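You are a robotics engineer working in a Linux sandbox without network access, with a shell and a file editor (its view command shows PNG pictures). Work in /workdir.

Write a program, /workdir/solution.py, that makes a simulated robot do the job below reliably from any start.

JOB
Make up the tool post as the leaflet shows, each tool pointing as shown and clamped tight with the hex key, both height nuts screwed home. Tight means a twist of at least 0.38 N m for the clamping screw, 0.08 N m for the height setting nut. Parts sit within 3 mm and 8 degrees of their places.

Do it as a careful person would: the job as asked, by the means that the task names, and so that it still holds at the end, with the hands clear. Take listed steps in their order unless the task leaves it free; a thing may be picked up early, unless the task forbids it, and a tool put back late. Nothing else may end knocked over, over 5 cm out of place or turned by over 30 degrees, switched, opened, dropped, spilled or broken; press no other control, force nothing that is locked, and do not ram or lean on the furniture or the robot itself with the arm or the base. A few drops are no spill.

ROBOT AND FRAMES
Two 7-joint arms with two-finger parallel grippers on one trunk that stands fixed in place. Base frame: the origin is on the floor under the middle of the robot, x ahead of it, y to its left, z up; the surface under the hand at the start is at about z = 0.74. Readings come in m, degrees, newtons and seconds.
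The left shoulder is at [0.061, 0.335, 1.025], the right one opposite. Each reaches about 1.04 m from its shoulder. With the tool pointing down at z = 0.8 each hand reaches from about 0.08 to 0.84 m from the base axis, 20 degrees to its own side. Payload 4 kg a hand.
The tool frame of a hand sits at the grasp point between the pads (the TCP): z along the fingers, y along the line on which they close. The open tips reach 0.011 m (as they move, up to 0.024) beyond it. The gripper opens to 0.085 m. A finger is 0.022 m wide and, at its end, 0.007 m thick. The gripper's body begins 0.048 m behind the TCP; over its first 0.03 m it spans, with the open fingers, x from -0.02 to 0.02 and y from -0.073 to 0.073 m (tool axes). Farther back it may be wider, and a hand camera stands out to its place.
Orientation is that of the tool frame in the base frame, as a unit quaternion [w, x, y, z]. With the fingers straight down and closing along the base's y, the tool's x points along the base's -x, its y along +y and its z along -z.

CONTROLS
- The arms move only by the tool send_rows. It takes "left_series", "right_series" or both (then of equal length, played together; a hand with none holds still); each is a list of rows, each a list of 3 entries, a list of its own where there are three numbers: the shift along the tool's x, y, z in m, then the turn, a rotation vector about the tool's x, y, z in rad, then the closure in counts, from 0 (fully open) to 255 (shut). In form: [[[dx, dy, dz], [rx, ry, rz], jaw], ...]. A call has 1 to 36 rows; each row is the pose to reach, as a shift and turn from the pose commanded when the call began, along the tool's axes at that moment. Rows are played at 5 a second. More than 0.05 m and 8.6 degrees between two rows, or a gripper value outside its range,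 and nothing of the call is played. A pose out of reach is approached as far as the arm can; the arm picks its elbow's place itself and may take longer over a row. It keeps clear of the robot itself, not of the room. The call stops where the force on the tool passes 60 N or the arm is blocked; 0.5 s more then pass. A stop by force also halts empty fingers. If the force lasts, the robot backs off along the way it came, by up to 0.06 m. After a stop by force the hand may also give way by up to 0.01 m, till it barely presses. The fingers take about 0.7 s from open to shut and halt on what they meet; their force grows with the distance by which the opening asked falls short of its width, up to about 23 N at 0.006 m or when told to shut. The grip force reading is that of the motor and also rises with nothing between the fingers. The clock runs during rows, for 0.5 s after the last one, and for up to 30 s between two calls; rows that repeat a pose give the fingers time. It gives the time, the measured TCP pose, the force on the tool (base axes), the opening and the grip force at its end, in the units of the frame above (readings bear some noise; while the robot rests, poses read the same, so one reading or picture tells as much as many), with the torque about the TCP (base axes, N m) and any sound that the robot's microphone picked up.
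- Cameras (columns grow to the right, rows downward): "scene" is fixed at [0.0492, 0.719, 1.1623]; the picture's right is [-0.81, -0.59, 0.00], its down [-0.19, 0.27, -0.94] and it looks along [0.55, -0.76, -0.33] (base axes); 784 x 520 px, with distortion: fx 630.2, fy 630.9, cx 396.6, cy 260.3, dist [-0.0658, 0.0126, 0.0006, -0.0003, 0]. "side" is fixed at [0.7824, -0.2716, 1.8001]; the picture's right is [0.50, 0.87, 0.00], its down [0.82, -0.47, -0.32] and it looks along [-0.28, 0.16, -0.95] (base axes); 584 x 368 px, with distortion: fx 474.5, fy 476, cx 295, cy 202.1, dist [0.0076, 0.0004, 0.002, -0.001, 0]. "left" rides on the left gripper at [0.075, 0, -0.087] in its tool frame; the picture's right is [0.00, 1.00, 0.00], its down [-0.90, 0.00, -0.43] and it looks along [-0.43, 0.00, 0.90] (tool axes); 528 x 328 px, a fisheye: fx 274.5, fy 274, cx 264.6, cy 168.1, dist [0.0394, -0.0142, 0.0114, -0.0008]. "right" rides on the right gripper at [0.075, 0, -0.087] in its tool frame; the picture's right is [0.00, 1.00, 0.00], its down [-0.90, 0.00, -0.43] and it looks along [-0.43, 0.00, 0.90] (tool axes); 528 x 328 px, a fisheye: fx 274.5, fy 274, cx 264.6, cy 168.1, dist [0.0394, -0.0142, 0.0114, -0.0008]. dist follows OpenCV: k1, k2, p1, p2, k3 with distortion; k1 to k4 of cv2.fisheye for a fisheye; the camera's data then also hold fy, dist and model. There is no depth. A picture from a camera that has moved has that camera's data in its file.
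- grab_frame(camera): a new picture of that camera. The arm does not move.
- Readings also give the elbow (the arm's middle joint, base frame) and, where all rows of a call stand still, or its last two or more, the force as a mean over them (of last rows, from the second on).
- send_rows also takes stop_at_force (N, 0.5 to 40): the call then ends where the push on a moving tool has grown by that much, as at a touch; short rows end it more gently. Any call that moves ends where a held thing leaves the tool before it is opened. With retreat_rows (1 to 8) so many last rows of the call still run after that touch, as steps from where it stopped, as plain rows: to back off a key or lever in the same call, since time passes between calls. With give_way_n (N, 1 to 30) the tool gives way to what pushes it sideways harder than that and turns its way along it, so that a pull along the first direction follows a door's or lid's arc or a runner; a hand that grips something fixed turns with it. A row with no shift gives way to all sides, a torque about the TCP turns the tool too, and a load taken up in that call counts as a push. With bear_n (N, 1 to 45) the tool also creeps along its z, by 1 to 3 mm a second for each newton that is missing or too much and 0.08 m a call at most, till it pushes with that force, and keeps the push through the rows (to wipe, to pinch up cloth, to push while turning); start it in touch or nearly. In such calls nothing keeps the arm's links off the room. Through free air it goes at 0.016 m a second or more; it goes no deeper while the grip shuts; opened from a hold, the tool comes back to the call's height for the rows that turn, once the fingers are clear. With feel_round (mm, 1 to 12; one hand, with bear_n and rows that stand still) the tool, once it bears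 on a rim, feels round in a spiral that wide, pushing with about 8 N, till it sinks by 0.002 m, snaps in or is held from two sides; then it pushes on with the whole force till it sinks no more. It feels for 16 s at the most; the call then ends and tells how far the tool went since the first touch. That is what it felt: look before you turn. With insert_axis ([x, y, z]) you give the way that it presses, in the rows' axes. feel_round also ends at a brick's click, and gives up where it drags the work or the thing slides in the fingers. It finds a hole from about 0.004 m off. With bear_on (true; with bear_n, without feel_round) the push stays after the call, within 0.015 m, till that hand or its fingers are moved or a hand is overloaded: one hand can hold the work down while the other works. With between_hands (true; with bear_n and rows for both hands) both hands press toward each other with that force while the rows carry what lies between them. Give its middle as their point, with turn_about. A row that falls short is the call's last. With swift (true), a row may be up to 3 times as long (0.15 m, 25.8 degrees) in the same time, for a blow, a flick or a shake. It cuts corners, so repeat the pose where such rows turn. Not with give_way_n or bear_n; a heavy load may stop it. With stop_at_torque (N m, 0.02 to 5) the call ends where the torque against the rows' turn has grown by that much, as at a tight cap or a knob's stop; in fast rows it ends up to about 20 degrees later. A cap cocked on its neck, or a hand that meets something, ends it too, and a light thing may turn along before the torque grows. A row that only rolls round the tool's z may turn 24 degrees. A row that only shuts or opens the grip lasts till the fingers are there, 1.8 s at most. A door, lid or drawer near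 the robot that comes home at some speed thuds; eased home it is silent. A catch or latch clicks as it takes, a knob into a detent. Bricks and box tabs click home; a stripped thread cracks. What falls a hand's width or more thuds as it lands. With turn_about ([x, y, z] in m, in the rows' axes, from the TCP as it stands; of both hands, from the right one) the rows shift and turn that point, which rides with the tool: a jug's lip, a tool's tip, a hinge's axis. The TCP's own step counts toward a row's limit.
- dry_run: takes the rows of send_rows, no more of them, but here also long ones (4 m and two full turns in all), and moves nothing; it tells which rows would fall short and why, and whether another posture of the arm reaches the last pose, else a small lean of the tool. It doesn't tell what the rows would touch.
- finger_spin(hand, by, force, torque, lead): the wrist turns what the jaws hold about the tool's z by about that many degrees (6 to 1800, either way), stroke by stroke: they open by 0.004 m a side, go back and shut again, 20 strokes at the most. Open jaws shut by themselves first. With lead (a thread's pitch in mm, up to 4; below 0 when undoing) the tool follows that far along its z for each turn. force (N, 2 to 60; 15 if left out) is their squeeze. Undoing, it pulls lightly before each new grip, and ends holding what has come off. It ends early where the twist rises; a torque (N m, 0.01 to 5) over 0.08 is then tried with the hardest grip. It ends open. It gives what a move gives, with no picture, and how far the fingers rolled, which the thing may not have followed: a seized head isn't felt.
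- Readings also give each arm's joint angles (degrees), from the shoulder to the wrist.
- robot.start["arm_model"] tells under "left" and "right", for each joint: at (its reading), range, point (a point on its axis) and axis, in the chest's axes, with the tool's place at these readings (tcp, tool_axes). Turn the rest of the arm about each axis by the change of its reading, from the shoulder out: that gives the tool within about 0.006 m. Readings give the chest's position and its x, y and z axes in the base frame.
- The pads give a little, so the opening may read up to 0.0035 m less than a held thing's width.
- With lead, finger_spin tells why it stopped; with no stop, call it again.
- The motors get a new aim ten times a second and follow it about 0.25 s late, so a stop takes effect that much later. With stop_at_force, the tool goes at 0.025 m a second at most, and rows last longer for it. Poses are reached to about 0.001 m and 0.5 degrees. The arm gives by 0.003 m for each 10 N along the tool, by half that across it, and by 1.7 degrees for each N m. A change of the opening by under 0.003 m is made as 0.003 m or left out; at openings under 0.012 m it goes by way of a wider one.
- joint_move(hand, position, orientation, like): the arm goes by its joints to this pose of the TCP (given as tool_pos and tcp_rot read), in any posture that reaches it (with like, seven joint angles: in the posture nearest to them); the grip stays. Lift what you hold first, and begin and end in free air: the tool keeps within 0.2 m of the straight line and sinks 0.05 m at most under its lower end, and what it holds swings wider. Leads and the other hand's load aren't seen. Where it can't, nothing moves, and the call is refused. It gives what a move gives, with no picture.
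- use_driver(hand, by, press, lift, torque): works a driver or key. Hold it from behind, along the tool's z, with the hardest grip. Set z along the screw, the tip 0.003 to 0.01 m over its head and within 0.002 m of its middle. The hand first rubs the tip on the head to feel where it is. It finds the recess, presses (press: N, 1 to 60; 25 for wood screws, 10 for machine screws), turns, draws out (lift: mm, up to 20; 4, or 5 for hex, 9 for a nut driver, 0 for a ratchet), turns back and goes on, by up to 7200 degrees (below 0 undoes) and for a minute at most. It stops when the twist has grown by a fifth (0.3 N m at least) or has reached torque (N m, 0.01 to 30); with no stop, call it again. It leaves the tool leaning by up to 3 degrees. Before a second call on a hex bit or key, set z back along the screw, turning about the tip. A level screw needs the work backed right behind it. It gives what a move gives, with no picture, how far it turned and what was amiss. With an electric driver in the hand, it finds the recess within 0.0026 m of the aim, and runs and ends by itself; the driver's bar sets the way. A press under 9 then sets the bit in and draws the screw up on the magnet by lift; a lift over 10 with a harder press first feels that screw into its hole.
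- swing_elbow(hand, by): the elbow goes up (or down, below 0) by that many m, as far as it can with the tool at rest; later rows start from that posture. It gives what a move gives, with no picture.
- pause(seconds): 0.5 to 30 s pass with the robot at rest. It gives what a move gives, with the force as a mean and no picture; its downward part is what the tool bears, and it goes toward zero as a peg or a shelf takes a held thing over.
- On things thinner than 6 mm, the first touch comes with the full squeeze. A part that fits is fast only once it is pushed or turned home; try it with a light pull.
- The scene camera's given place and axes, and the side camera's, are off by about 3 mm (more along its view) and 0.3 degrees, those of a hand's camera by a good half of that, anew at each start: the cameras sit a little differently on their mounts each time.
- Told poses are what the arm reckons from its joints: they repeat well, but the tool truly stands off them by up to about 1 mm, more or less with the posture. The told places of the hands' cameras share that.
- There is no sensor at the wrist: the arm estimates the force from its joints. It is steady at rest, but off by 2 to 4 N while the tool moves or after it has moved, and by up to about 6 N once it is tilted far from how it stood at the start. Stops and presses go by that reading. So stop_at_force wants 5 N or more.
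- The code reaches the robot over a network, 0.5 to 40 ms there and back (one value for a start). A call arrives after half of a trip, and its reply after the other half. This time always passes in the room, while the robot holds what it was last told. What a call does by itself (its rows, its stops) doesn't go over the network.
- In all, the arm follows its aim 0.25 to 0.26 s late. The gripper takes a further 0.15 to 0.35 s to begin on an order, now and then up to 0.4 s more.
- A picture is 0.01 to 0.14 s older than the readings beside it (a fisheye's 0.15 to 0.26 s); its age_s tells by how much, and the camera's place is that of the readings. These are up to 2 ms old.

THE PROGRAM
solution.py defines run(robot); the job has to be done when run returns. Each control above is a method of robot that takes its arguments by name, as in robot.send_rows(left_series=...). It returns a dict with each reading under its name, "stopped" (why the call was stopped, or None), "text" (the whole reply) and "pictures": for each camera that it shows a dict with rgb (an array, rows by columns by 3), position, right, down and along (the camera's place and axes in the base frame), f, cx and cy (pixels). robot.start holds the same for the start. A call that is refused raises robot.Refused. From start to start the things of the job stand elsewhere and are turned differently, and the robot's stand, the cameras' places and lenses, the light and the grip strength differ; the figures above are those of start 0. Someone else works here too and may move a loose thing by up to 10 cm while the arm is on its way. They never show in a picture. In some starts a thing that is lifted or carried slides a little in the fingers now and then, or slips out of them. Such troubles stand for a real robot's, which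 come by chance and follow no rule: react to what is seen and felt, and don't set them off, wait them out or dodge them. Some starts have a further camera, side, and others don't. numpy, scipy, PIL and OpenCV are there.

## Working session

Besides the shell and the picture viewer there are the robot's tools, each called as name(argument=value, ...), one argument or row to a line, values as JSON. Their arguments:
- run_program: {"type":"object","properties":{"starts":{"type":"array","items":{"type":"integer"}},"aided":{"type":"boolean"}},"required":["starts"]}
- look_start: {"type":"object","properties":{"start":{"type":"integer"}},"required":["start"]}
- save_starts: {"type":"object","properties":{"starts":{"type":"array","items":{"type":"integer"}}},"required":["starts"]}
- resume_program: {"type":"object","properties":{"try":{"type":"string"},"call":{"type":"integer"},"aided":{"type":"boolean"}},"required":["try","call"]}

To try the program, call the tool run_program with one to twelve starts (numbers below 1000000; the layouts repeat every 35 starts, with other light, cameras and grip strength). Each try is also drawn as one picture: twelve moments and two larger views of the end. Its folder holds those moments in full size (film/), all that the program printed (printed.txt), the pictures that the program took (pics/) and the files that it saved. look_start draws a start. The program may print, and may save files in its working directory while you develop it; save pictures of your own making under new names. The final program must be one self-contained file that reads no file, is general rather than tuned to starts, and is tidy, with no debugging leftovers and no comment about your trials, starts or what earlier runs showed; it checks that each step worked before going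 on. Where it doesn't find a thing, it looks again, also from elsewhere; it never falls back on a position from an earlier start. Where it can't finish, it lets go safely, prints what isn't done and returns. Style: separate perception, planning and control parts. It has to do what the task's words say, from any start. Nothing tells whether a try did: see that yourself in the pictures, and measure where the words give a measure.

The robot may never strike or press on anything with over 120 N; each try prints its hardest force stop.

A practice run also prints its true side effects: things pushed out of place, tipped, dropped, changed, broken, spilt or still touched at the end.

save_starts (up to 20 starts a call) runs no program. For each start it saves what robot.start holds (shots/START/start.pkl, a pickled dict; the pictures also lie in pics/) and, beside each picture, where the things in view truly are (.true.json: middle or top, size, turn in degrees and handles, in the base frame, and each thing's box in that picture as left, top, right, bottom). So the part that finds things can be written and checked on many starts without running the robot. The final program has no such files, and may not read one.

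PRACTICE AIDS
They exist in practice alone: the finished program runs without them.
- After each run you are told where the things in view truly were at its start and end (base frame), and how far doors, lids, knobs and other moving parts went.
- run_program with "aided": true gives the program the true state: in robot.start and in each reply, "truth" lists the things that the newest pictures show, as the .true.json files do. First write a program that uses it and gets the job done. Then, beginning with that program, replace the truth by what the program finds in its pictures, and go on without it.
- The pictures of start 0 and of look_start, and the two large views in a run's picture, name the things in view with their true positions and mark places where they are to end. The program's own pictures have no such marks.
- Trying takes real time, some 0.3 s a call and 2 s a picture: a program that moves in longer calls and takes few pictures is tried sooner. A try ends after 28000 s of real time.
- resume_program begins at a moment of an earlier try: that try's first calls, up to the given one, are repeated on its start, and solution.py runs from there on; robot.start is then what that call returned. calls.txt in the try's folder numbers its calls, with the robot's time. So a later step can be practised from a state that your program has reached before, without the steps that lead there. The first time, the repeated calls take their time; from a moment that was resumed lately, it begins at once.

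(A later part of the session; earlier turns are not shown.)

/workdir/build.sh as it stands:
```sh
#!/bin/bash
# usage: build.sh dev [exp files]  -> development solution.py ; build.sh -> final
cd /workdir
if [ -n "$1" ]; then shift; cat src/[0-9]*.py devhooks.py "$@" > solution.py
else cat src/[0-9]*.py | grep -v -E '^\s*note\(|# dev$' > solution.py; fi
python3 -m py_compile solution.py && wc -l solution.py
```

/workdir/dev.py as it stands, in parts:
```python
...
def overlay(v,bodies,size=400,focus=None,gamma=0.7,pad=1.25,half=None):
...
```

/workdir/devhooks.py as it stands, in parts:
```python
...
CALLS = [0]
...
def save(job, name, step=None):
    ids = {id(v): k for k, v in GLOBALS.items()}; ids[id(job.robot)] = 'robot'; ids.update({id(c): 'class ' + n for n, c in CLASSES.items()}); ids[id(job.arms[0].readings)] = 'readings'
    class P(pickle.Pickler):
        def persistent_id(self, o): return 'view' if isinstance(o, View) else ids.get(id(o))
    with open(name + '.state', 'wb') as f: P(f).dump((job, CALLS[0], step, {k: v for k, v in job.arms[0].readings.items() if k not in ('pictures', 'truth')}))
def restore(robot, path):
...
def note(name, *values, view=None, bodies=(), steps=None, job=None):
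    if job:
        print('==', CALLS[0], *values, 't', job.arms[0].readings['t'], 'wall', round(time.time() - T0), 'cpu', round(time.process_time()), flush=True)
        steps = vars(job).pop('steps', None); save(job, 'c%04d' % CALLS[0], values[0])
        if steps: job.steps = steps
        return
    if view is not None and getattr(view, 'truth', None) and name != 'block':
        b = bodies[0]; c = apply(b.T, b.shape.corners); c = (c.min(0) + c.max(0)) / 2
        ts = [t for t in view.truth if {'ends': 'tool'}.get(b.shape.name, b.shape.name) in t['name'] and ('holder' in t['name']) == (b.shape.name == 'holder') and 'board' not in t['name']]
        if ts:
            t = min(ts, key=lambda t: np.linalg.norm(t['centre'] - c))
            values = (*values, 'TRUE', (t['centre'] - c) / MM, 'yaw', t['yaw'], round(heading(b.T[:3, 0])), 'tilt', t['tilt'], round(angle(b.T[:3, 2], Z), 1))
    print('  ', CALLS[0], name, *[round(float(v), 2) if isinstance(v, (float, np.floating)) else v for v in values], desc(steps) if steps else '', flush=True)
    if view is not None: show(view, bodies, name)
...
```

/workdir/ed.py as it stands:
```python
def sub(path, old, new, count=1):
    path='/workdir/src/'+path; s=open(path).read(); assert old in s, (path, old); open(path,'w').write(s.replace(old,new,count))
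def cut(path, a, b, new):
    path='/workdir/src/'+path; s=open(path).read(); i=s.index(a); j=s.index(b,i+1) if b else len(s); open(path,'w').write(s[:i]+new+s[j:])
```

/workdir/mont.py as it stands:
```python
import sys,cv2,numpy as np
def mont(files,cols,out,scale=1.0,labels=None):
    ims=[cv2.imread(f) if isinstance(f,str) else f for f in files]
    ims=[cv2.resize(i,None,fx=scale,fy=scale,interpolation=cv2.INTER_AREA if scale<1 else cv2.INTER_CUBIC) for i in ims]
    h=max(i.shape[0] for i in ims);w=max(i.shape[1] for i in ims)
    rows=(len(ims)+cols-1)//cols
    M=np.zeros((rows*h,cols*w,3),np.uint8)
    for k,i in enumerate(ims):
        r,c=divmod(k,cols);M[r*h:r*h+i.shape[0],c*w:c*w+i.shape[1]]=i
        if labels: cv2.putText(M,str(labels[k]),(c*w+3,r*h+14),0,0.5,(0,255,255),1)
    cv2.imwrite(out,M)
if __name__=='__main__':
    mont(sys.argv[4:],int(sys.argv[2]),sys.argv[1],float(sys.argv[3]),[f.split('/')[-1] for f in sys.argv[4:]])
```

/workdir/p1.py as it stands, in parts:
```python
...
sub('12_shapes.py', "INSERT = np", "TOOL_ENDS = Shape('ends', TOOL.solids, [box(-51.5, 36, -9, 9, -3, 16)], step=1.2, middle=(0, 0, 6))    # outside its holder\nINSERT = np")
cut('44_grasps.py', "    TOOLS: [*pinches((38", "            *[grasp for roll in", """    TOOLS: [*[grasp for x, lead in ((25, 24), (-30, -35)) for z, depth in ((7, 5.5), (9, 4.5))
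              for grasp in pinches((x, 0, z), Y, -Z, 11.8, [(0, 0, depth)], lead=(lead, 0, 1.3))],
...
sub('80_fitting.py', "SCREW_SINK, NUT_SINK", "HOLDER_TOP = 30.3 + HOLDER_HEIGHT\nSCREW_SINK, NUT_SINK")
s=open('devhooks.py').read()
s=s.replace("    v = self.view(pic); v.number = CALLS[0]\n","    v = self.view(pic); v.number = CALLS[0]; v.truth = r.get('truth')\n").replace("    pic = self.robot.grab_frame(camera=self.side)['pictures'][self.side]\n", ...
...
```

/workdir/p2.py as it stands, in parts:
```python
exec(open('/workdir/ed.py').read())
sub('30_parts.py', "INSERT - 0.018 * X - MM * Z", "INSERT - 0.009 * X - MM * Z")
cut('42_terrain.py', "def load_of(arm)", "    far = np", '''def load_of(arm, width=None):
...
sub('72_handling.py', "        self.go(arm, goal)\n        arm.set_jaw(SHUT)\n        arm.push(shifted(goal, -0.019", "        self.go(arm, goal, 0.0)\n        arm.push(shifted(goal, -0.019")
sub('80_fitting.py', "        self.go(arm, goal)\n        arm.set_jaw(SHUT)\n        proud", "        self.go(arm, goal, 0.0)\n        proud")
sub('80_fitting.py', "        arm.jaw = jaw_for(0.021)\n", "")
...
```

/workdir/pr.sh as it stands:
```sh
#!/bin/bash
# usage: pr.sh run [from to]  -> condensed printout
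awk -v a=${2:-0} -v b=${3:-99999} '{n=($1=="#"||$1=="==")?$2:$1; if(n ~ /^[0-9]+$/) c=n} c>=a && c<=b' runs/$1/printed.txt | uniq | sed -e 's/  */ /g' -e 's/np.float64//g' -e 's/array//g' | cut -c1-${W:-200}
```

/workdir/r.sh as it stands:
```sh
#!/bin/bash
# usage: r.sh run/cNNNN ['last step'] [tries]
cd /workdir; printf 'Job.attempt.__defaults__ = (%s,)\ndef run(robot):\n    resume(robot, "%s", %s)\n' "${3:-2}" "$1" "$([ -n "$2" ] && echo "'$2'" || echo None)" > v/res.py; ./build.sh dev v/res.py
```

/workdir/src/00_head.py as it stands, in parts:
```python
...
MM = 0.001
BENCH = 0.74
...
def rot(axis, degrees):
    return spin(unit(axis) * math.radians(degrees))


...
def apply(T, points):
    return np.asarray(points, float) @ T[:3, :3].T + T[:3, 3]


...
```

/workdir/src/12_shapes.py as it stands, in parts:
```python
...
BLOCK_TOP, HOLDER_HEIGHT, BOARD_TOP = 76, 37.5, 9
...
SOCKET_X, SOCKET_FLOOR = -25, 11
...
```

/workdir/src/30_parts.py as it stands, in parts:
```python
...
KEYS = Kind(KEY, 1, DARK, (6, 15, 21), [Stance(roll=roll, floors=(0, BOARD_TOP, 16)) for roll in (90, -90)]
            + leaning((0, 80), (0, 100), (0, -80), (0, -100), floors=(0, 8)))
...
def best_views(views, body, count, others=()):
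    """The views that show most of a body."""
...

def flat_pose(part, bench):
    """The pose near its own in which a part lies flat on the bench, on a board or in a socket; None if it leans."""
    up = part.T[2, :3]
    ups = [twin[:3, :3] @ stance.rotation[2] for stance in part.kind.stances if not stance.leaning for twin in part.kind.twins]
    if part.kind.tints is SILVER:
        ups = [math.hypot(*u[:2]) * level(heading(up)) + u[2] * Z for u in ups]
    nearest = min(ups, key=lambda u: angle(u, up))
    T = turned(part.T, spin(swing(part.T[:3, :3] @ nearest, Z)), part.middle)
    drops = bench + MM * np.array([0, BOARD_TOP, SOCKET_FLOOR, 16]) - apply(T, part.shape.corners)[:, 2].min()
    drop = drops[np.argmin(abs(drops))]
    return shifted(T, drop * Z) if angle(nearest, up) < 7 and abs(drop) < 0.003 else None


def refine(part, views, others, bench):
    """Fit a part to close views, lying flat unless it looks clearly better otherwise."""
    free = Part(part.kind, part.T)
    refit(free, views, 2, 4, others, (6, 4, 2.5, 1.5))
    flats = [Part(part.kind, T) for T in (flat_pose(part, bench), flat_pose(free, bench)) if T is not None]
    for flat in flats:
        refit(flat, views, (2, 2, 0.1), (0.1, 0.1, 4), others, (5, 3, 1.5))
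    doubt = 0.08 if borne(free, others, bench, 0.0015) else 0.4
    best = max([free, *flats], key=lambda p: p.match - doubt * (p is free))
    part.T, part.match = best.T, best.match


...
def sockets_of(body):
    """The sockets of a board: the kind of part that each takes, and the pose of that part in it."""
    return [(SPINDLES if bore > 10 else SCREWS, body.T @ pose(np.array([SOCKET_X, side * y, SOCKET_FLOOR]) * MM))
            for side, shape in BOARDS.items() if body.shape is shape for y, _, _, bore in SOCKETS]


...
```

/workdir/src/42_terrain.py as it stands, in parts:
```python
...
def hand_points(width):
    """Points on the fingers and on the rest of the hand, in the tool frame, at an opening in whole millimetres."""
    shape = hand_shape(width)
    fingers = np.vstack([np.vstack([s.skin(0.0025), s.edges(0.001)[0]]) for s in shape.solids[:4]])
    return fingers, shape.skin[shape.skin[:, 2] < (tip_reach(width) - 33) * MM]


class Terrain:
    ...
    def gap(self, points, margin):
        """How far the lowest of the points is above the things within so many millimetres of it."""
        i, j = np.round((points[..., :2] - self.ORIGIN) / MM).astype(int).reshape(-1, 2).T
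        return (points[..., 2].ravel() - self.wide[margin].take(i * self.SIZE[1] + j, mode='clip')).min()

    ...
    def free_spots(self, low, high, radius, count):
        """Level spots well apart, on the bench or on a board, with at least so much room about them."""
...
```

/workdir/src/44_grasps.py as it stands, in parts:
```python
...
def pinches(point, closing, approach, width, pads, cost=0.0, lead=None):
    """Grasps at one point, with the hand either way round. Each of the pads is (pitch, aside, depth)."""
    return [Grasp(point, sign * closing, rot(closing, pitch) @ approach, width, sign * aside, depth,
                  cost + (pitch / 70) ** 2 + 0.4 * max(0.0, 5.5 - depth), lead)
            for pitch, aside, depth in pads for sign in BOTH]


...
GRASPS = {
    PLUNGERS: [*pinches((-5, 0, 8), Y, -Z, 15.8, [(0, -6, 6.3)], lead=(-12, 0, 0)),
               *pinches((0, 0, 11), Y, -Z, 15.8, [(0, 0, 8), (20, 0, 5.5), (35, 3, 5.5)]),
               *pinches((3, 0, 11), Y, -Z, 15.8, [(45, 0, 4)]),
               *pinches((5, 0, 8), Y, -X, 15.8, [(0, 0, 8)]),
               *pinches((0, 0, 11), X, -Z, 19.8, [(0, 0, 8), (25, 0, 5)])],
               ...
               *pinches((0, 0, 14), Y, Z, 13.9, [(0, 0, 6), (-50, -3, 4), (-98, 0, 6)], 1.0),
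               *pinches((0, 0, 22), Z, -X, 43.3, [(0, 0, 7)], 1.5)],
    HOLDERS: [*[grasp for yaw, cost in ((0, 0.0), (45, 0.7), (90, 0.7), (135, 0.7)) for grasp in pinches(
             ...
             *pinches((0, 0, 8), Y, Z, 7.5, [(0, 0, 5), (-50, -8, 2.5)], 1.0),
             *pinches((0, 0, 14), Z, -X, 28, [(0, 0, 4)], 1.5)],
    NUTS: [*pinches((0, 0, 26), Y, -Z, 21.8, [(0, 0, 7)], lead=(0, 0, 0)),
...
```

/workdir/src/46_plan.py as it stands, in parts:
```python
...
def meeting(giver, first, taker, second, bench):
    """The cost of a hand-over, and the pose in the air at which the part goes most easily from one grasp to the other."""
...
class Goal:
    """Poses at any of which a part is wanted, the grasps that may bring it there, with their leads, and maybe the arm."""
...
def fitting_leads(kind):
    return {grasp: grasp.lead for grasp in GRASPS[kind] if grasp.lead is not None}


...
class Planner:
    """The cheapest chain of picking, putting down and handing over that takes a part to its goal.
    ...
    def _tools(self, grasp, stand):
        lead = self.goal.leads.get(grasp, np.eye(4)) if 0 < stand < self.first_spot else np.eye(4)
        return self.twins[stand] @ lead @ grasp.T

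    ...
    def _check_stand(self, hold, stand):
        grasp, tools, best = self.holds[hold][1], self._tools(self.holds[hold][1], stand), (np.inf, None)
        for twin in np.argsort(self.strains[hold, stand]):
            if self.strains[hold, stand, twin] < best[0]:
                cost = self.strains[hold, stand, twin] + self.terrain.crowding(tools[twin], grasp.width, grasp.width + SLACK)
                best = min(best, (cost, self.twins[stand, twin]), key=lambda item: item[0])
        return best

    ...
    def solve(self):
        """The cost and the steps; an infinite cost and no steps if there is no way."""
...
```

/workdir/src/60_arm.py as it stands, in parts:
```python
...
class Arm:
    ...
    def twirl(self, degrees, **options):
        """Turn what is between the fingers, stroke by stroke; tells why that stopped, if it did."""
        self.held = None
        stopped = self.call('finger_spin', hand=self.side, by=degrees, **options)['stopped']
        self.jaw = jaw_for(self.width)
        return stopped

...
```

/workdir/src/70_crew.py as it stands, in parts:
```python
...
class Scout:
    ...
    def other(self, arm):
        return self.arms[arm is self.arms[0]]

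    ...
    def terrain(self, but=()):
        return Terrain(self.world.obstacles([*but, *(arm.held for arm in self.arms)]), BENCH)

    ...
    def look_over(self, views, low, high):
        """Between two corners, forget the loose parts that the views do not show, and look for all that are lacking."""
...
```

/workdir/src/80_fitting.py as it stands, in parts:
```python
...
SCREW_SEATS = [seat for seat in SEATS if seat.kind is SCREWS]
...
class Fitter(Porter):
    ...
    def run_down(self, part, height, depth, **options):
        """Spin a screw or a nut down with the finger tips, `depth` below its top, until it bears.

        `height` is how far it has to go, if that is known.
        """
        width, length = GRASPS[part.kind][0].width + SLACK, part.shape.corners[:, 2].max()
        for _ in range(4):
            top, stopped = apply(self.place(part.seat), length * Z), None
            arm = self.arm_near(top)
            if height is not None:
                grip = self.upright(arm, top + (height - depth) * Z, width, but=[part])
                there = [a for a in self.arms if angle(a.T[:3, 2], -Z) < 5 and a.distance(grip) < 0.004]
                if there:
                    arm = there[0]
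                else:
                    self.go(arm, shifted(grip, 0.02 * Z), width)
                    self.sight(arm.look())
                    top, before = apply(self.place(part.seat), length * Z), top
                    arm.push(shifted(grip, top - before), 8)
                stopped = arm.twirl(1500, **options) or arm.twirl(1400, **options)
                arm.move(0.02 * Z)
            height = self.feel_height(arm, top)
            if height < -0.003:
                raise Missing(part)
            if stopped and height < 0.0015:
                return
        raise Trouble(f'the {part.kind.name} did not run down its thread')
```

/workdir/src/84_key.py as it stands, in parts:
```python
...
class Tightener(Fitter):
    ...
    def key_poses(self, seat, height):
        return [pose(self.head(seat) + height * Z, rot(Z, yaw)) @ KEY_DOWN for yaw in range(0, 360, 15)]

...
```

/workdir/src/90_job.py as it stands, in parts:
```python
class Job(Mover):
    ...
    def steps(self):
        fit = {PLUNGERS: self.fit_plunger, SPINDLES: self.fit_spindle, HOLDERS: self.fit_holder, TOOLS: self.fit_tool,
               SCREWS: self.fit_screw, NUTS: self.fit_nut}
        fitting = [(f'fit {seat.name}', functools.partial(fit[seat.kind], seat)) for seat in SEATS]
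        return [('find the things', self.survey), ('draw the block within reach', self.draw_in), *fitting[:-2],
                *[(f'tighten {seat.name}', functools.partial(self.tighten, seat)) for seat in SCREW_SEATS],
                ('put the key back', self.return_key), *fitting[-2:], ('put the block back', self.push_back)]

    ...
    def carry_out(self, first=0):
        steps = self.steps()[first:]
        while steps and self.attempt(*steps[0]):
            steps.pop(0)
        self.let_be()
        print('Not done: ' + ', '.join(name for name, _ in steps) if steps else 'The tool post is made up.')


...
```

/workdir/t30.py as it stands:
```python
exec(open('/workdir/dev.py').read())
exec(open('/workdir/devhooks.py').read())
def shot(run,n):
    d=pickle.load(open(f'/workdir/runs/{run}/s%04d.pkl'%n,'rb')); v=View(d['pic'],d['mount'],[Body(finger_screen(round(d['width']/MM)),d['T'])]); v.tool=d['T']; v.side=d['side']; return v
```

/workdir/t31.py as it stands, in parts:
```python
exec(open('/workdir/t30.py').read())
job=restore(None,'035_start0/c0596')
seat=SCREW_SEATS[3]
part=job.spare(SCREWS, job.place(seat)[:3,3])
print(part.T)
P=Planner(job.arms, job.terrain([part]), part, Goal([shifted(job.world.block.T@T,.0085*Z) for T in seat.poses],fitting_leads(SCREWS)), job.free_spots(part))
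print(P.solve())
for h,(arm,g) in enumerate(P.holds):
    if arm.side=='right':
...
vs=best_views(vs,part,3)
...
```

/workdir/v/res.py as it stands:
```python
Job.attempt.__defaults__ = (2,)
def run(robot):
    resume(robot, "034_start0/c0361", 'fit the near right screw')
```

View /workdir/v/a.png

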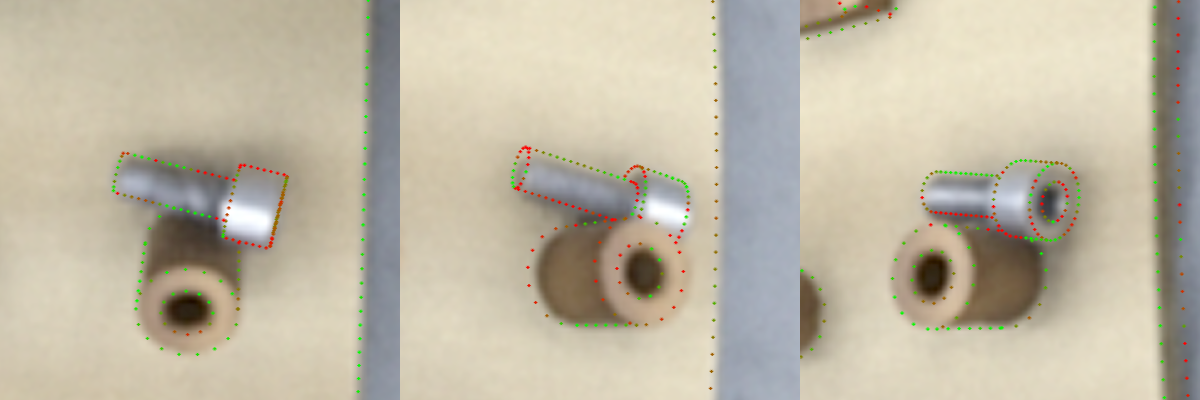

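```bash
cd /workdir && cat > p3.py <<'EOF'
exec(open('/workdir/ed.py').read())
sub('44_grasps.py', "*pinches((0, 0, 14), Z, -X, 28, [(0, 0, 4)], 1.5)]", "*pinches((0, 0, 14), rot(Y, -8) @ Z, rot(Y, -8) @ -X, 28.3, [(0, 0, 4.2)], 1.5)]")
sub('44_grasps.py', "*pinches((0, 0, 22), Z, -X, 43.3, [(0, 0, 7)], 1.5)]", "*pinches((0, 0, 22), rot(Y, -8) @ Z, rot(Y, -8) @ -X, 44, [(0, 0, 7)], 1.5)]")
sub('30_parts.py', "def flat_pose(part, bench):", "def flat_pose(part, others, bench):")
sub('30_parts.py', "    drops = bench + MM * np.array([0, BOARD_TOP, SOCKET_FLOOR, 16]) - apply", """    socketed = any(np.linalg.norm((T - socket)[:2, 3]) < 0.004 for body in others for _, socket in sockets_of(body))
    drops = bench + MM * np.array([SOCKET_FLOOR] if socketed else [0, BOARD_TOP, 16]) - apply""")
sub('30_parts.py', "(flat_pose(part, bench), flat_pose(free, bench))", "(flat_pose(part, others, bench), flat_pose(free, others, bench))")
sub('80_fitting.py', "stopped = arm.twirl(1500, **options) or arm.twirl(1400, **options)", "stopped = any(arm.twirl(1500, **options) for _ in range(4))")
EOF
python3 p3.py; python3 t31.py | sed -n 5p | cut -c1-80; ./r.sh 035_start0/c0596
```

```text
(np.float64(8.478638153282878), [Step(action='pick', arm=<__main__.Arm object at
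2617 solution.py
```

resume_program(
  try="035_start0",
  call=596,
  aided=true,
)

```text
start 0: the program crashed; ended at 1469 s after 0 calls; force stops 0; side effects: none; picture: runs/036_start0/film.png
truly, at the start (base frame, m): locking plunger middle [0.632, -0.467, 0.748], turned -72.0 degrees; cam spindle middle [0.452, -0.312, 0.762], turned 132.0 degrees; spare tool holder middle [0.464, -0.202, 0.773], turned 150.0 degrees; spare turning tool middle [0.689, -0.305, 0.755], turned 101.0 degrees; locking plunger middle [0.728, 0.095, 0.748], turned -130.0 degrees; cam spindle middle [0.58, 0.175, 0.773], turned -90.0 degrees; spare tool holder middle [0.521, 0.354, 0.768], turned 85.0 degrees; spare turning tool middle [0.676, 0.309, 0.755], turned 155.0 degrees; clamping screw middle [0.582, -0.258, 0.765], turned -89.0 degrees; clamping screw middle [0.595, -0.309, 0.754], turned 133.0 degrees; height setting nut middle [0.485, -0.386, 0.755], turned 1.0 degrees; clamping screw middle [0.58, 0.23, 0.765], turned -90.0 degrees; clamping screw middle [0.612, 0.281, 0.754], turned -158.0 degrees; height setting nut middle [0.645, 0.1, 0.755], turned 53.0 degrees; large hex key middle [0.482, -0.057, 0.759], turned -95.0 degrees; second holder board middle [0.605, 0.225, 0.759], turned -90.0 degrees
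truly, at the end (base frame, m): cam spindle middle [0.655, -0.041, 0.81], turned 90.0 degrees; spare tool holder middle [0.655, -0.08, 0.798], turned -90.0 degrees; spare turning tool middle [0.647, -0.088, 0.786], turned -89.0 degrees; cam spindle middle [0.655, 0.001, 0.81], turned 150.0 degrees; spare tool holder middle [0.655, 0.041, 0.798], turned 89.0 degrees; spare turning tool middle [0.665, 0.047, 0.786], turned 89.0 degrees; clamping screw middle [0.681, -0.089, 0.806], turned -48.0 degrees; clamping screw middle [0.596, -0.309, 0.754], turned 137.0 degrees; height setting nut middle [0.485, -0.386, 0.755], turned 1.0 degrees; clamping screw middle [0.629, 0.05, 0.806], turned -98.0 degrees; clamping screw middle [0.681, 0.049, 0.806], turned 127.0 degrees; height setting nut middle [0.645, 0.1, 0.755], turned 53.0 degrees; first holder board middle [0.607, -0.253, 0.759], turned -89.0 degrees; yellow duster middle [0.568, -0.745, 0.759], its own corners [[0.672, -0.824, 0.756], [0.605, -0.727, 0.743], [0.565, -0.588, 0.741], [0.485, -0.833, 0.741]], 35% lying open; tool post block middle [0.655, -0.02, 0.781], turned -90.0 degrees
Traceback (most recent call last):
  File "solution.py", line 2617, in run
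    resume(robot, "035_start0/c0596", None)
    ~~~~~~^^^^^^^^^^^^^^^^^^^^^^^^^^^^^^^^^
  File "solution.py", line 2582, in resume
    job.carry_out(names.index(job.step))
                  ~~~~~~~~~~~^^^^^^^^^^
ValueError: 'take the right hand away' is not in list
```

```bash
cd /workdir && python3 - <<'EOF'
s=open('devhooks.py').read()
s=s.replace("        steps = vars(job).pop('steps', None); save(job, 'c%04d' % CALLS[0], values[0])\n","        steps = vars(job).pop('steps', None)\n        if values[0] in dict(job.steps()): save(job, 'c%04d' % CALLS[0], values[0])\n")
s=s.replace("    job.carry_out(names.index(job.step))","    job.carry_out(names.index(job.step if job.step in names else 'fit the near right screw'))")
open('devhooks.py','w').write(s)
EOF
./r.sh 035_start0/c0596
```

```text
2618 solution.py
```

resume_program(
  try="035_start0",
  call=596,
  aided=true,
)

```text
start 0: the program ran to its end; ended at 2041 s after 207 calls; force stops 0; side effects: none; picture: runs/037_start0/film.png
truly, at the start (base frame, m): locking plunger middle [0.632, -0.467, 0.748], turned -72.0 degrees; cam spindle middle [0.452, -0.312, 0.762], turned 132.0 degrees; spare tool holder middle [0.464, -0.202, 0.773], turned 150.0 degrees; spare turning tool middle [0.689, -0.305, 0.755], turned 101.0 degrees; locking plunger middle [0.728, 0.095, 0.748], turned -130.0 degrees; cam spindle middle [0.58, 0.175, 0.773], turned -90.0 degrees; spare tool holder middle [0.521, 0.354, 0.768], turned 85.0 degrees; spare turning tool middle [0.676, 0.309, 0.755], turned 155.0 degrees; clamping screw middle [0.582, -0.258, 0.765], turned -89.0 degrees; clamping screw middle [0.595, -0.309, 0.754], turned 133.0 degrees; height setting nut middle [0.485, -0.386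, 0.755], turned 1.0 degrees; clamping screw middle [0.58, 0.23, 0.765], turned -90.0 degrees; clamping screw middle [0.612, 0.281, 0.754], turned -158.0 degrees; height setting nut middle [0.645, 0.1, 0.755], turned 53.0 degrees; large hex key middle [0.482, -0.057, 0.759], turned -95.0 degrees; second holder board middle [0.605, 0.225, 0.759], turned -90.0 degrees
truly, at the end (base frame, m): cam spindle middle [0.655, -0.041, 0.81], turned 90.0 degrees; spare tool holder middle [0.655, -0.08, 0.798], turned -90.0 degrees; spare turning tool middle [0.647, -0.087, 0.786], turned -89.0 degrees; cam spindle middle [0.655, 0.001, 0.81], turned 150.0 degrees; spare tool holder middle [0.655, 0.04, 0.798], turned 90.0 degrees; spare turning tool middle [0.666, 0.047, 0.786], turned 90.0 degrees; clamping screw middle [0.681, -0.088, 0.806], turned -48.0 degrees; clamping screw middle [0.629, -0.088, 0.806], turned -110.0 degrees; height setting nut middle [0.485, -0.386, 0.755], turned 1.0 degrees; clamping screw middle [0.629, 0.049, 0.806], turned -118.0 degrees; clamping screw middle [0.681, 0.048, 0.806], turned 106.0 degrees; height setting nut middle [0.645, 0.1, 0.755], turned 53.0 degrees; first holder board middle [0.607, -0.253, 0.759], turned -89.0 degrees
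723 tighten the near left screw 0 t 1871.0 wall 245 cpu 16
   723 plan key 0.01 place l g0 tilt0
   726 block [-0.09 -0.    0.  ] 0.71 
   726 slid? 0.59 0.59 
   726 gauge [-0.32 -0.65 -0.17] [-0.29 -0.27 -0.55] 0.59 TRUE [0.83 0.24 1.1 ] yaw 45.0 -31 tilt 90 89.9 
  # 728 1930.3 use_driver ['turned: 35.0', 'stopped: the grip bears no more twist'] [ 3.   0.5 -1.5]
   728 driven [-1.57 -2.69  5.6 ] 92.4 [ 3.   0.5 -1.5] 6.0 
   733 key grip 0.04 5.5 [ 0.4 -1.4 -1.7] TRUE [-0.09  0.36 -2.06] yaw -133.0 -133 tilt 91 87.0 
   734 wrench 2.5 0.2 [-1.4  1.1  0.7] 6.0 0.06 
   735 wrench 5.0 0.31 [-4.7  2.3  2.2] 6.0 0.12 
   736 wrench 7.5 0.35 [-5.3  3.   2.7] 6.0 0.16 
   737 wrench 10.0 0.41 [-6.9  3.8  5. ] 6.0 0.12 
   738 wrench 12.5 0.44 [-8.6  3.8  7.8] 6.0 0.19 
   739 wrench 15.0 0.62 [-10.7   4.    9.2] 6.5 0.31 
   740 wrench 17.5 0.66 [-11.2   5.6  10.9] 6.5 0.3 
   741 wrench 20.0 0.66 [-12.3   5.4  11.5] 6.5 0.29 
   742 wrench 22.5 0.69 [-13.8   5.8  12.9] 6.5 0.41 
   743 wrench 25.0 0.83 [-13.3   8.   11. ] 6.7 0.52 
   748 key grip 0 6.0 [ 0.4 -2.7 -0.9] TRUE [-0.52 -0.78 -1.06] yaw -147.0 -147 tilt 89 87.0 
== 752 tighten the far right screw 0 t 1961.1 wall 316 cpu 17
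   752 plan key 6.46 pass r g21 tilt45 @[ 0.55 -0.01  1.  ] | place r g21 tilt25
   756 gauge [ 0.18 -0.17  0.39] [ 0.44  0.43 -0.31] 0.67 TRUE [  0.2  -10.22  -1.26] yaw 157.0 -83 tilt 54 114.7 
   761 meet [ 5.12 -3.6  -2.16] 0.53 TRUE [-3.27 -6.97 -0.29] yaw 158.0 -90 tilt 54 109.9 
   763 took 7.3 6.9 [-1.3  0.6 -1. ] [ 1.1 -1.4 -1.2] 
   766 slid? 0.43 0.58 
   766 gauge [ 1.98 -0.1  13.61] [ 0.22 14.48 -0.16] 0.58 TRUE [ -4.89 -14.95   8.12] yaw 158.0 -90 tilt 54 119.2 
   766 plan key 0.01 place r g21 tilt25
   771 slid? 0.52 0.59 
   771 gauge [-0.19 -0.17 -0.06] [ 0.34 -0.1   0.33] 0.52 TRUE [2.85 3.65 9.85] yaw -95.0 -5 tilt 13 90.1 
   783 inspect key [2.78 0.41 0.06] 0.24 TRUE [  1.13  -1.02 -11.03] yaw -96.0 -5 tilt 0 90.0 
tighten the far right screw: a key is not where it should be
== 783 tighten the far right screw 1 t 2016.8 wall 350 cpu 20
   801 found [('key', array([472.76, -53.58, 753.93]), np.float64(0.84))] {} 
   801 plan key inf 
tighten the far right screw: there is no way to take hold of the key
== 801 take the left hand away 0 t 2033.8 wall 364 cpu 25
== 801 take the right hand away 0 t 2033.8 wall 364 cpu 25
Not done: tighten the far right screw, tighten the near right screw, put the key back, fit the left nut, fit the right nut, put the block back
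```

```bash
cd /workdir && ./pr.sh 037_start0 596 724 | grep -v 'force'"'"']'; python3 mont.py v/a.png 5 0.65 $(ls runs/037_start0/o0[67]*{gauge,grip,meet,inspect}.jpg | sort | tail -15)
```

```text
== 596 fit the near right screw 0 t 1469.2 wall 0 cpu 1
 596 plan screw 8.48 pick r g14 tilt0 | put r g14 tilt0 @[0.45 0.12 0.74] | pick l g2 tilt45 | place l g2 tilt36
 603 inspect screw [0. 0.77 0.81] 0.47 TRUE [ 1.15 0.19 -1.87] yaw 137.0 -97 tilt 80 82.0 
 603 plan screw 8.48 pick r g14 tilt0 | put r g14 tilt0 @[0.45 0.12 0.74] | pick l g2 tilt45 | place l g2 tilt36
 607 hover [ 0.13 -0.14 -0.01] 0.53 TRUE [ 1.02 0.34 -1.86] yaw 137.0 77 tilt 80 82.0 
 609 took 28.5 28.3 23.0 
 611 gauge [-0.04 -0.23 0.01] [ 0.38 -0.07 -0.84] 0.76 TRUE [ 1.51 0.59 -0.99] yaw 147.0 78 tilt 85 82.4 
 611 plan screw 5.95 put r g14 tilt0 @[0.45 0.12 0.74] | pick l g2 tilt45 | place l g2 tilt36
 615 gauge [ 0.08 -0.35 -0.07] [0.55 0. 0.08] 0.68 TRUE [ 1.18 0.91 -1.58] yaw 128.0 57 tilt 85 82.9 
 619 plan screw 0.95 pick l g2 tilt45 | place l g2 tilt36
 629 inspect screw [ 0.89 -1.24 -0.02] 0.5 TRUE [ 0.32 2. -1.82] yaw 118.0 60 tilt 81 82.0 
 629 plan screw 0.95 pick l g2 tilt44 | place l g2 tilt36
 633 hover [-0.44 0.87 0.06] 0.51 TRUE [ 0.81 1.11 -1.88] yaw 118.0 58 tilt 81 82.0 
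 635 took 12.7 13.0 23.2 
 637 gauge [-0.14 -0.64 0.07] [-0.01 0.61 -0.02] 0.75 TRUE [ 0.4 0.72 -2.09] yaw 121.0 56 tilt 80 81.4 
 637 plan screw 0.02 place l g2 tilt36
 641 block [ 0.04 1.19 -0. ] 0.74 
 641 gauge [ 0.11 -0.47 -0.08] [-0.09 -0.42 -0.12] 0.71 TRUE [-0.16 -0.88 0.01] yaw -132.0 -150 tilt 1 0.7 
 643 insert [-26.63 -68.83 59.98] 1.48 
 650 block [ 0.15 -0.78 0. ] 0.59 
 # 652 1620.7 finger_spin ['fingers rolled: 990.0', 'strokes: 6'] [ 1. 0.3 -0.3]
 # 653 1691.1 finger_spin ['fingers rolled: 890.0', 'strokes: 6'] [ 0.5 -0.2 -0.5]
 # 654 1752.6 finger_spin ['fingers rolled: 392.0', 'strokes: 7', 'stopped: it turns too hard, or the strokes slip, at about 0.27 N m'] [ 0.2 1.3 -0.5]
 660 height 0.37 [-1.5 -0.1 0.6] 
== 661 tighten the far left screw 0 t 1761.7 wall 167 cpu 10
 669 inspect key [-0.09 -0.17 0.02] 0.82 TRUE [2.97 0.41 0.03] yaw -95.0 -5 tilt 0 90.0 
 669 plan key 6.7 pick r g21 tilt25 | pass l g0 tilt45 @[ 0.55 -0.01 1. ] | place l g0 tilt0
 673 hover [ 0.14 -0.32 0.03] 0.69 TRUE [2.88 0.73 0.03] yaw -95.0 -5 tilt 0 90.0 
 675 took 7.3 6.9 22.9 
 677 slid? 0.53 0.57 
 677 gauge [-0.45 0.05 -0.02] [-0.06 0.03 0.01] 0.53 TRUE [ 2.25 0.57 -0.46] yaw -95.0 -5 tilt 0 89.9 
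 677 plan key 6.36 pass l g0 tilt45 @[ 0.55 -0.01 1. ] | place l g0 tilt0
 681 slid? 0.59 0.58 
 681 gauge [ 0.25 -0.17 0.14] [0.42 0.32 0.16] 0.59 TRUE [ 0.32 -8.61 0.65] yaw 160.0 -82 tilt 55 115.1 
 686 meet [1.13 0.55 0.83] 0.78 TRUE [-0.71 -8.86 0.22] yaw 160.0 -83 tilt 55 114.5 
 688 took 6.0 6.0 [ 2.3 1.6 -2.4] [-1.3 0.5 0.3] 
 691 gauge [-0.06 0.11 0.05] [0.24 0.03 0.38] 0.71 TRUE [-0.88 -7.89 -0.48] yaw 160.0 -83 tilt 55 114.6 
 691 plan key 0.24 place l g0 tilt0
 696 block [-0.45 0.18 0. ] 0.64 
 696 slid? 0.55 0.61 
 696 gauge [0.45 0.07 0.5 ] [-0.13 0.66 -0.11] 0.55 TRUE [0.82 0.57 0.42] yaw 45.0 26 tilt 90 89.1 
 # 698 1837.2 use_driver ['turned: 5.0', 'stopped: the grip bears no more twist'] [ 2.1 1.1 -0.8]
 698 driven [-0.49 0.59 3.38] -46.0 [ 2.1 1.1 -0.8] 6.0 
 703 key grip 0.04 6.0 [ 1. 1.2 -1. ] TRUE [ 0.75 0.44 -1.12] yaw 33.0 32 tilt 91 87.0 
 704 wrench 2.5 0.09 [ 1.6 -1.8 -0.2] 6.0 0.08 
 705 wrench 5.0 0.16 [ 5.2 -2.1 -0.9] 6.0 0.15 
 706 wrench 7.5 0.15 [ 5.8 -1.5 1.3] 6.0 0.23 
 707 wrench 10.0 0.32 [ 5.6 -3.1 0.9] 6.5 0.21 
 708 wrench 12.5 0.39 [ 7.9 -4.4 1.2] 6.5 0.39 
 709 wrench 15.0 0.4 [ 9.4 -4.5 1.3] 6.5 0.27 
 710 wrench 17.5 0.46 [11.5 -5.8 1.6] 6.5 0.3 
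 711 wrench 20.0 0.45 [11.1 -6.2 3.4] 6.5 0.26 
 712 wrench 22.5 0.44 [11.1 -6. 5.3] 6.5 0.31 
 713 wrench 25.0 0.56 [11.8 -8. 8.4] 6.7 0.41 
 714 wrench 27.5 0.96 [ 13.2 -12.4 8.5] 7.5 0.44 
 719 key grip 0 6.0 [ 5.3 -5.2 -2.7] TRUE [ 0.67 0.34 -1.12] yaw 17.0 16 tilt 90 87.0 
== 723 tighten the near left screw 0 t 1871.0 wall 245 cpu 16
 723 plan key 0.01 place l g0 tilt0
```

View /workdir/v/a.png

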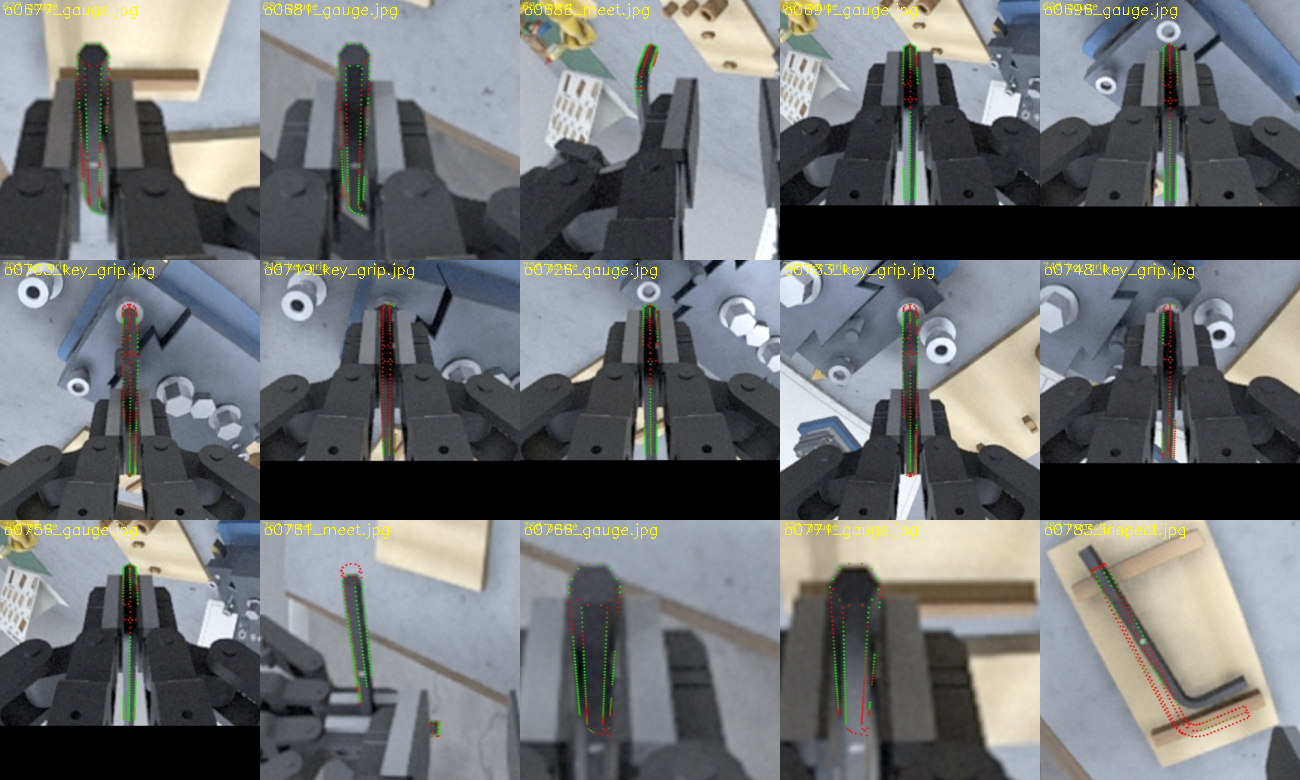

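```bash
cd /workdir && ls runs/037_start0/s06[89]*.pkl runs/037_start0/s07[5-8]*.pkl; cat > t32.py <<'EOF'
exec(open('/workdir/t30.py').read())
ns=[681,684,686,756,759,761]
mont([(255*(shot('037_start0',n).rgb[:,:,::-1]/255.)**.7).astype(np.uint8) for n in ns],3,'v/a.png',0.9,ns)
EOF
python3 t32.py
```

```text
runs/037_start0/s0681.pkl
runs/037_start0/s0684.pkl
runs/037_start0/s0686.pkl
runs/037_start0/s0691.pkl
runs/037_start0/s0696.pkl
runs/037_start0/s0756.pkl
runs/037_start0/s0759.pkl
runs/037_start0/s0761.pkl
runs/037_start0/s0766.pkl
runs/037_start0/s0771.pkl
runs/037_start0/s0779.pkl
runs/037_start0/s0783.pkl
runs/037_start0/s0786.pkl
runs/037_start0/s0789.pkl
```

View /workdir/v/a.png

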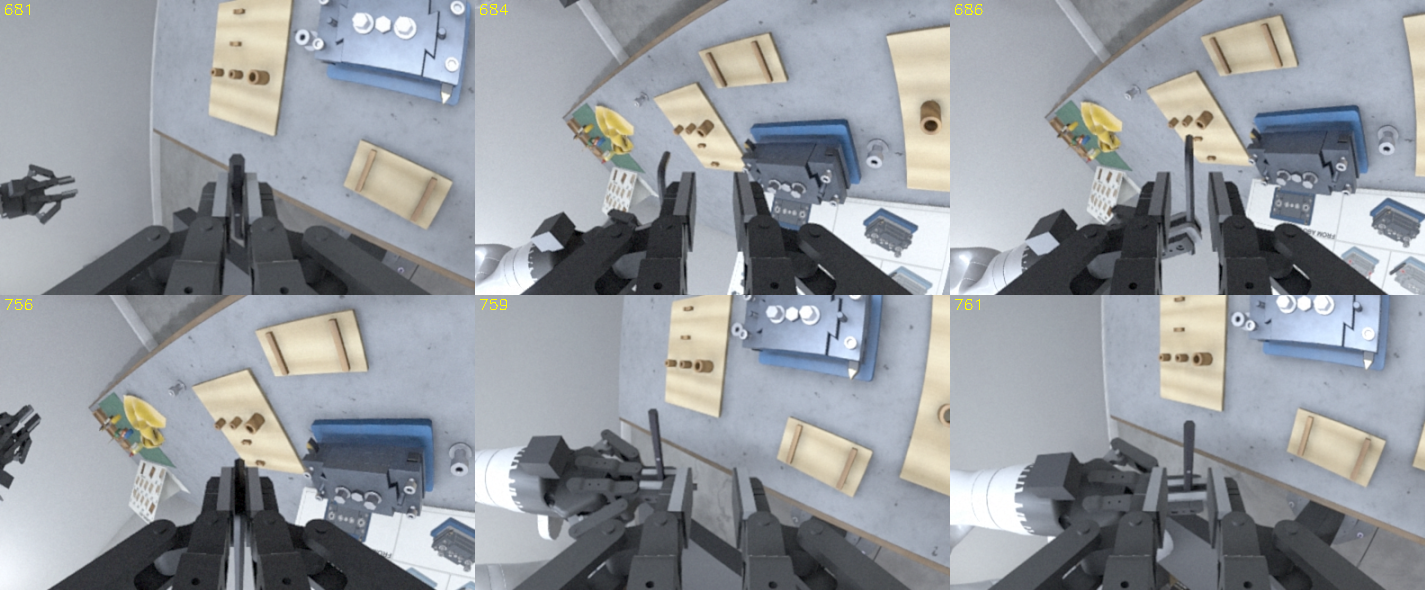

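```bash
cd /workdir && cat > t32.py <<'EOF'
exec(open('/workdir/t30.py').read())
job=restore(None,'037_start0/c0783')
w=job.world
w.parts=[p for p in w.parts if p.kind is not KEYS]
vs=[shot('037_start0',int(f[-8:-4])) for f in sorted(glob.glob('runs/037_start0/s0[78]*.pkl')) if int(f[-8:-4])>783]
p=np.array([0.48,-0.055,0.76])
job.look_over(vs,p-0.13,p+0.13)
part=w.parts[-1]; print(part.T, apply(part.T,[[0,0,0],[0,0,.0917],[.0327,0,.0917]]))
mont([overlay(v,[part]+job.world.fixtures) for v in best_views(vs,part,3)],3,'v/a.png')
P=Planner(job.arms, job.terrain([part]), part, Goal(job.key_poses(SCREW_SEATS[2],0.005),fitting_leads(KEYS),job.arms[1]), job.free_spots(part))
print(P.solve())
for h,(arm,g) in enumerate(P.holds):
    if np.isfinite(P.strains[h,0,0]):
        k=P.strains[h,0].argmin(); T=P._tools(g,0)[k]; f,hd=(apply(T,p) for p in hand_points(round(g.width/MM))); f2,hd2=(apply(T,p) for p in hand_points(round(g.width/MM)+7))
        print(arm.side,h%len(GRASPS[KEYS]),g.point*1e3,round(P.strains[h,0,k],2),P._check_stand(h,0)[0],np.array([P.terrain.gap(f,1),P.terrain.gap(hd,3),P.terrain.gap(f2,1),P.terrain.gap(hd2,3)])*1e3, meeting(arm,g,job.other(arm),GRASPS[KEYS][0],BENCH)[0])
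EOF
python3 t32.py
```

```text
   783 found [('key', array([472.8 , -53.51, 754.18]), np.float64(0.84))] {} 
[[ 1.   -0.02 -0.    0.47]
 [-0.   -0.08 -1.    0.  ]
 [ 0.02  1.   -0.08  0.76]
 [ 0.    0.    0.    1.  ]] [[ 0.47  0.    0.76]
 [ 0.47 -0.09  0.75]
 [ 0.51 -0.09  0.75]]
(inf, [])
left 17 [ 0.  0. 32.] 0.27 inf [-4.63 29.03 -4.56 29.97] 0.5206591235379578
left 18 [ 0.  0. 32.] 0.05 inf [-4.63 29.03 -4.56 29.97] 0.0
left 19 [ 0.  0. 32.] 0.48 inf [-3.1  24.32 -3.2  24.22] inf
left 20 [ 0.  0. 32.] 0.05 inf [-3.1  24.32 -3.2  24.22] inf
left 21 [ 0.  0. 32.] 0.47 inf [-9.1  28.69 -9.03 27.03] 0.6096655827255171
left 22 [ 0.  0. 32.] 0.47 inf [-9.1  22.92 -9.03 27.03] 0.0
left 23 [ 0.  0. 32.] 0.27 inf [-0.64 33.01 -0.57 33.96] 0.5219599618760506
left 24 [ 0.  0. 32.] 0.05 inf [-0.64 33.01 -0.57 33.96] 0.0
left 25 [ 0.  0. 18.] 0.26 inf [-4.86 31.31 -4.96 29.93] 0.582701230250476
left 26 [ 0.  0. 18.] 0.05 inf [-4.9  30.12 -5.   29.93] 0.0
left 27 [ 0.  0. 18.] 0.48 inf [-5.79 25.42 -5.72 25.32] inf
left 28 [ 0.  0. 18.] 0.05 inf [-5.79 25.42 -5.72 25.32] inf
left 29 [ 0.  0. 18.] 0.47 inf [-6.92 29.89 -7.05 29.79] 0.6889532984321167
left 30 [ 0.  0. 18.] 0.47 inf [-6.77 29.89 -7.05 29.79] 0.0
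left 31 [ 0.  0. 18.] 0.26 inf [-0.87 35.3  -0.97 33.92] 0.58388358792543
left 32 [ 0.  0. 18.] 0.05 inf [-0.91 34.11 -1.02 33.92] 0.0
right 17 [ 0.  0. 32.] 0.17 inf [-4.63 29.03 -4.56 29.97] 0.5327554986508484
right 18 [ 0.  0. 32.] 0.2 inf [-4.63 29.03 -4.56 29.97] 1.1870037189829918
right 19 [ 0.  0. 32.] 0.49 inf [-3.1  24.32 -3.2  24.22] inf
right 20 [ 0.  0. 32.] 0.37 inf [-3.1  24.32 -3.2  24.22] inf
right 21 [ 0.  0. 32.] 0.05 inf [-9.1  28.69 -9.03 27.03] 0.12050952702457723
right 22 [ 0.  0. 32.] 0.42 inf [-9.1  22.92 -9.03 27.03] 0.9924734331850523
right 23 [ 0.  0. 32.] 0.15 inf [-0.64 33.01 -0.57 33.96] 0.5257439335125866
right 24 [ 0.  0. 32.] 0.19 inf [-0.64 33.01 -0.57 33.96] 1.177712327295172
right 25 [ 0.  0. 18.] 0.14 inf [-4.86 31.31 -4.96 29.93] 0.5418857145227586
right 26 [ 0.  0. 18.] 0.18 inf [-4.9  30.12 -5.   29.93] 1.1899028314444753
right 27 [ 0.  0. 18.] 0.47 inf [-5.79 25.42 -5.72 25.32] inf
right 28 [ 0.  0. 18.] 0.37 inf [-5.79 25.42 -5.72 25.32] inf
right 29 [ 0.  0. 18.] 0.05 inf [-6.92 29.89 -7.05 29.79] 0.15497600070968431
right 30 [ 0.  0. 18.] 0.43 inf [-6.77 29.89 -7.05 29.79] 1.023068849064114
right 31 [ 0.  0. 18.] 0.13 inf [-0.87 35.3  -0.97 33.92] 0.5358647448085906
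right 32 [ 0.  0. 18.] 0.17 inf [-0.91 34.11 -1.02 33.92] 1.1814975523994076
```

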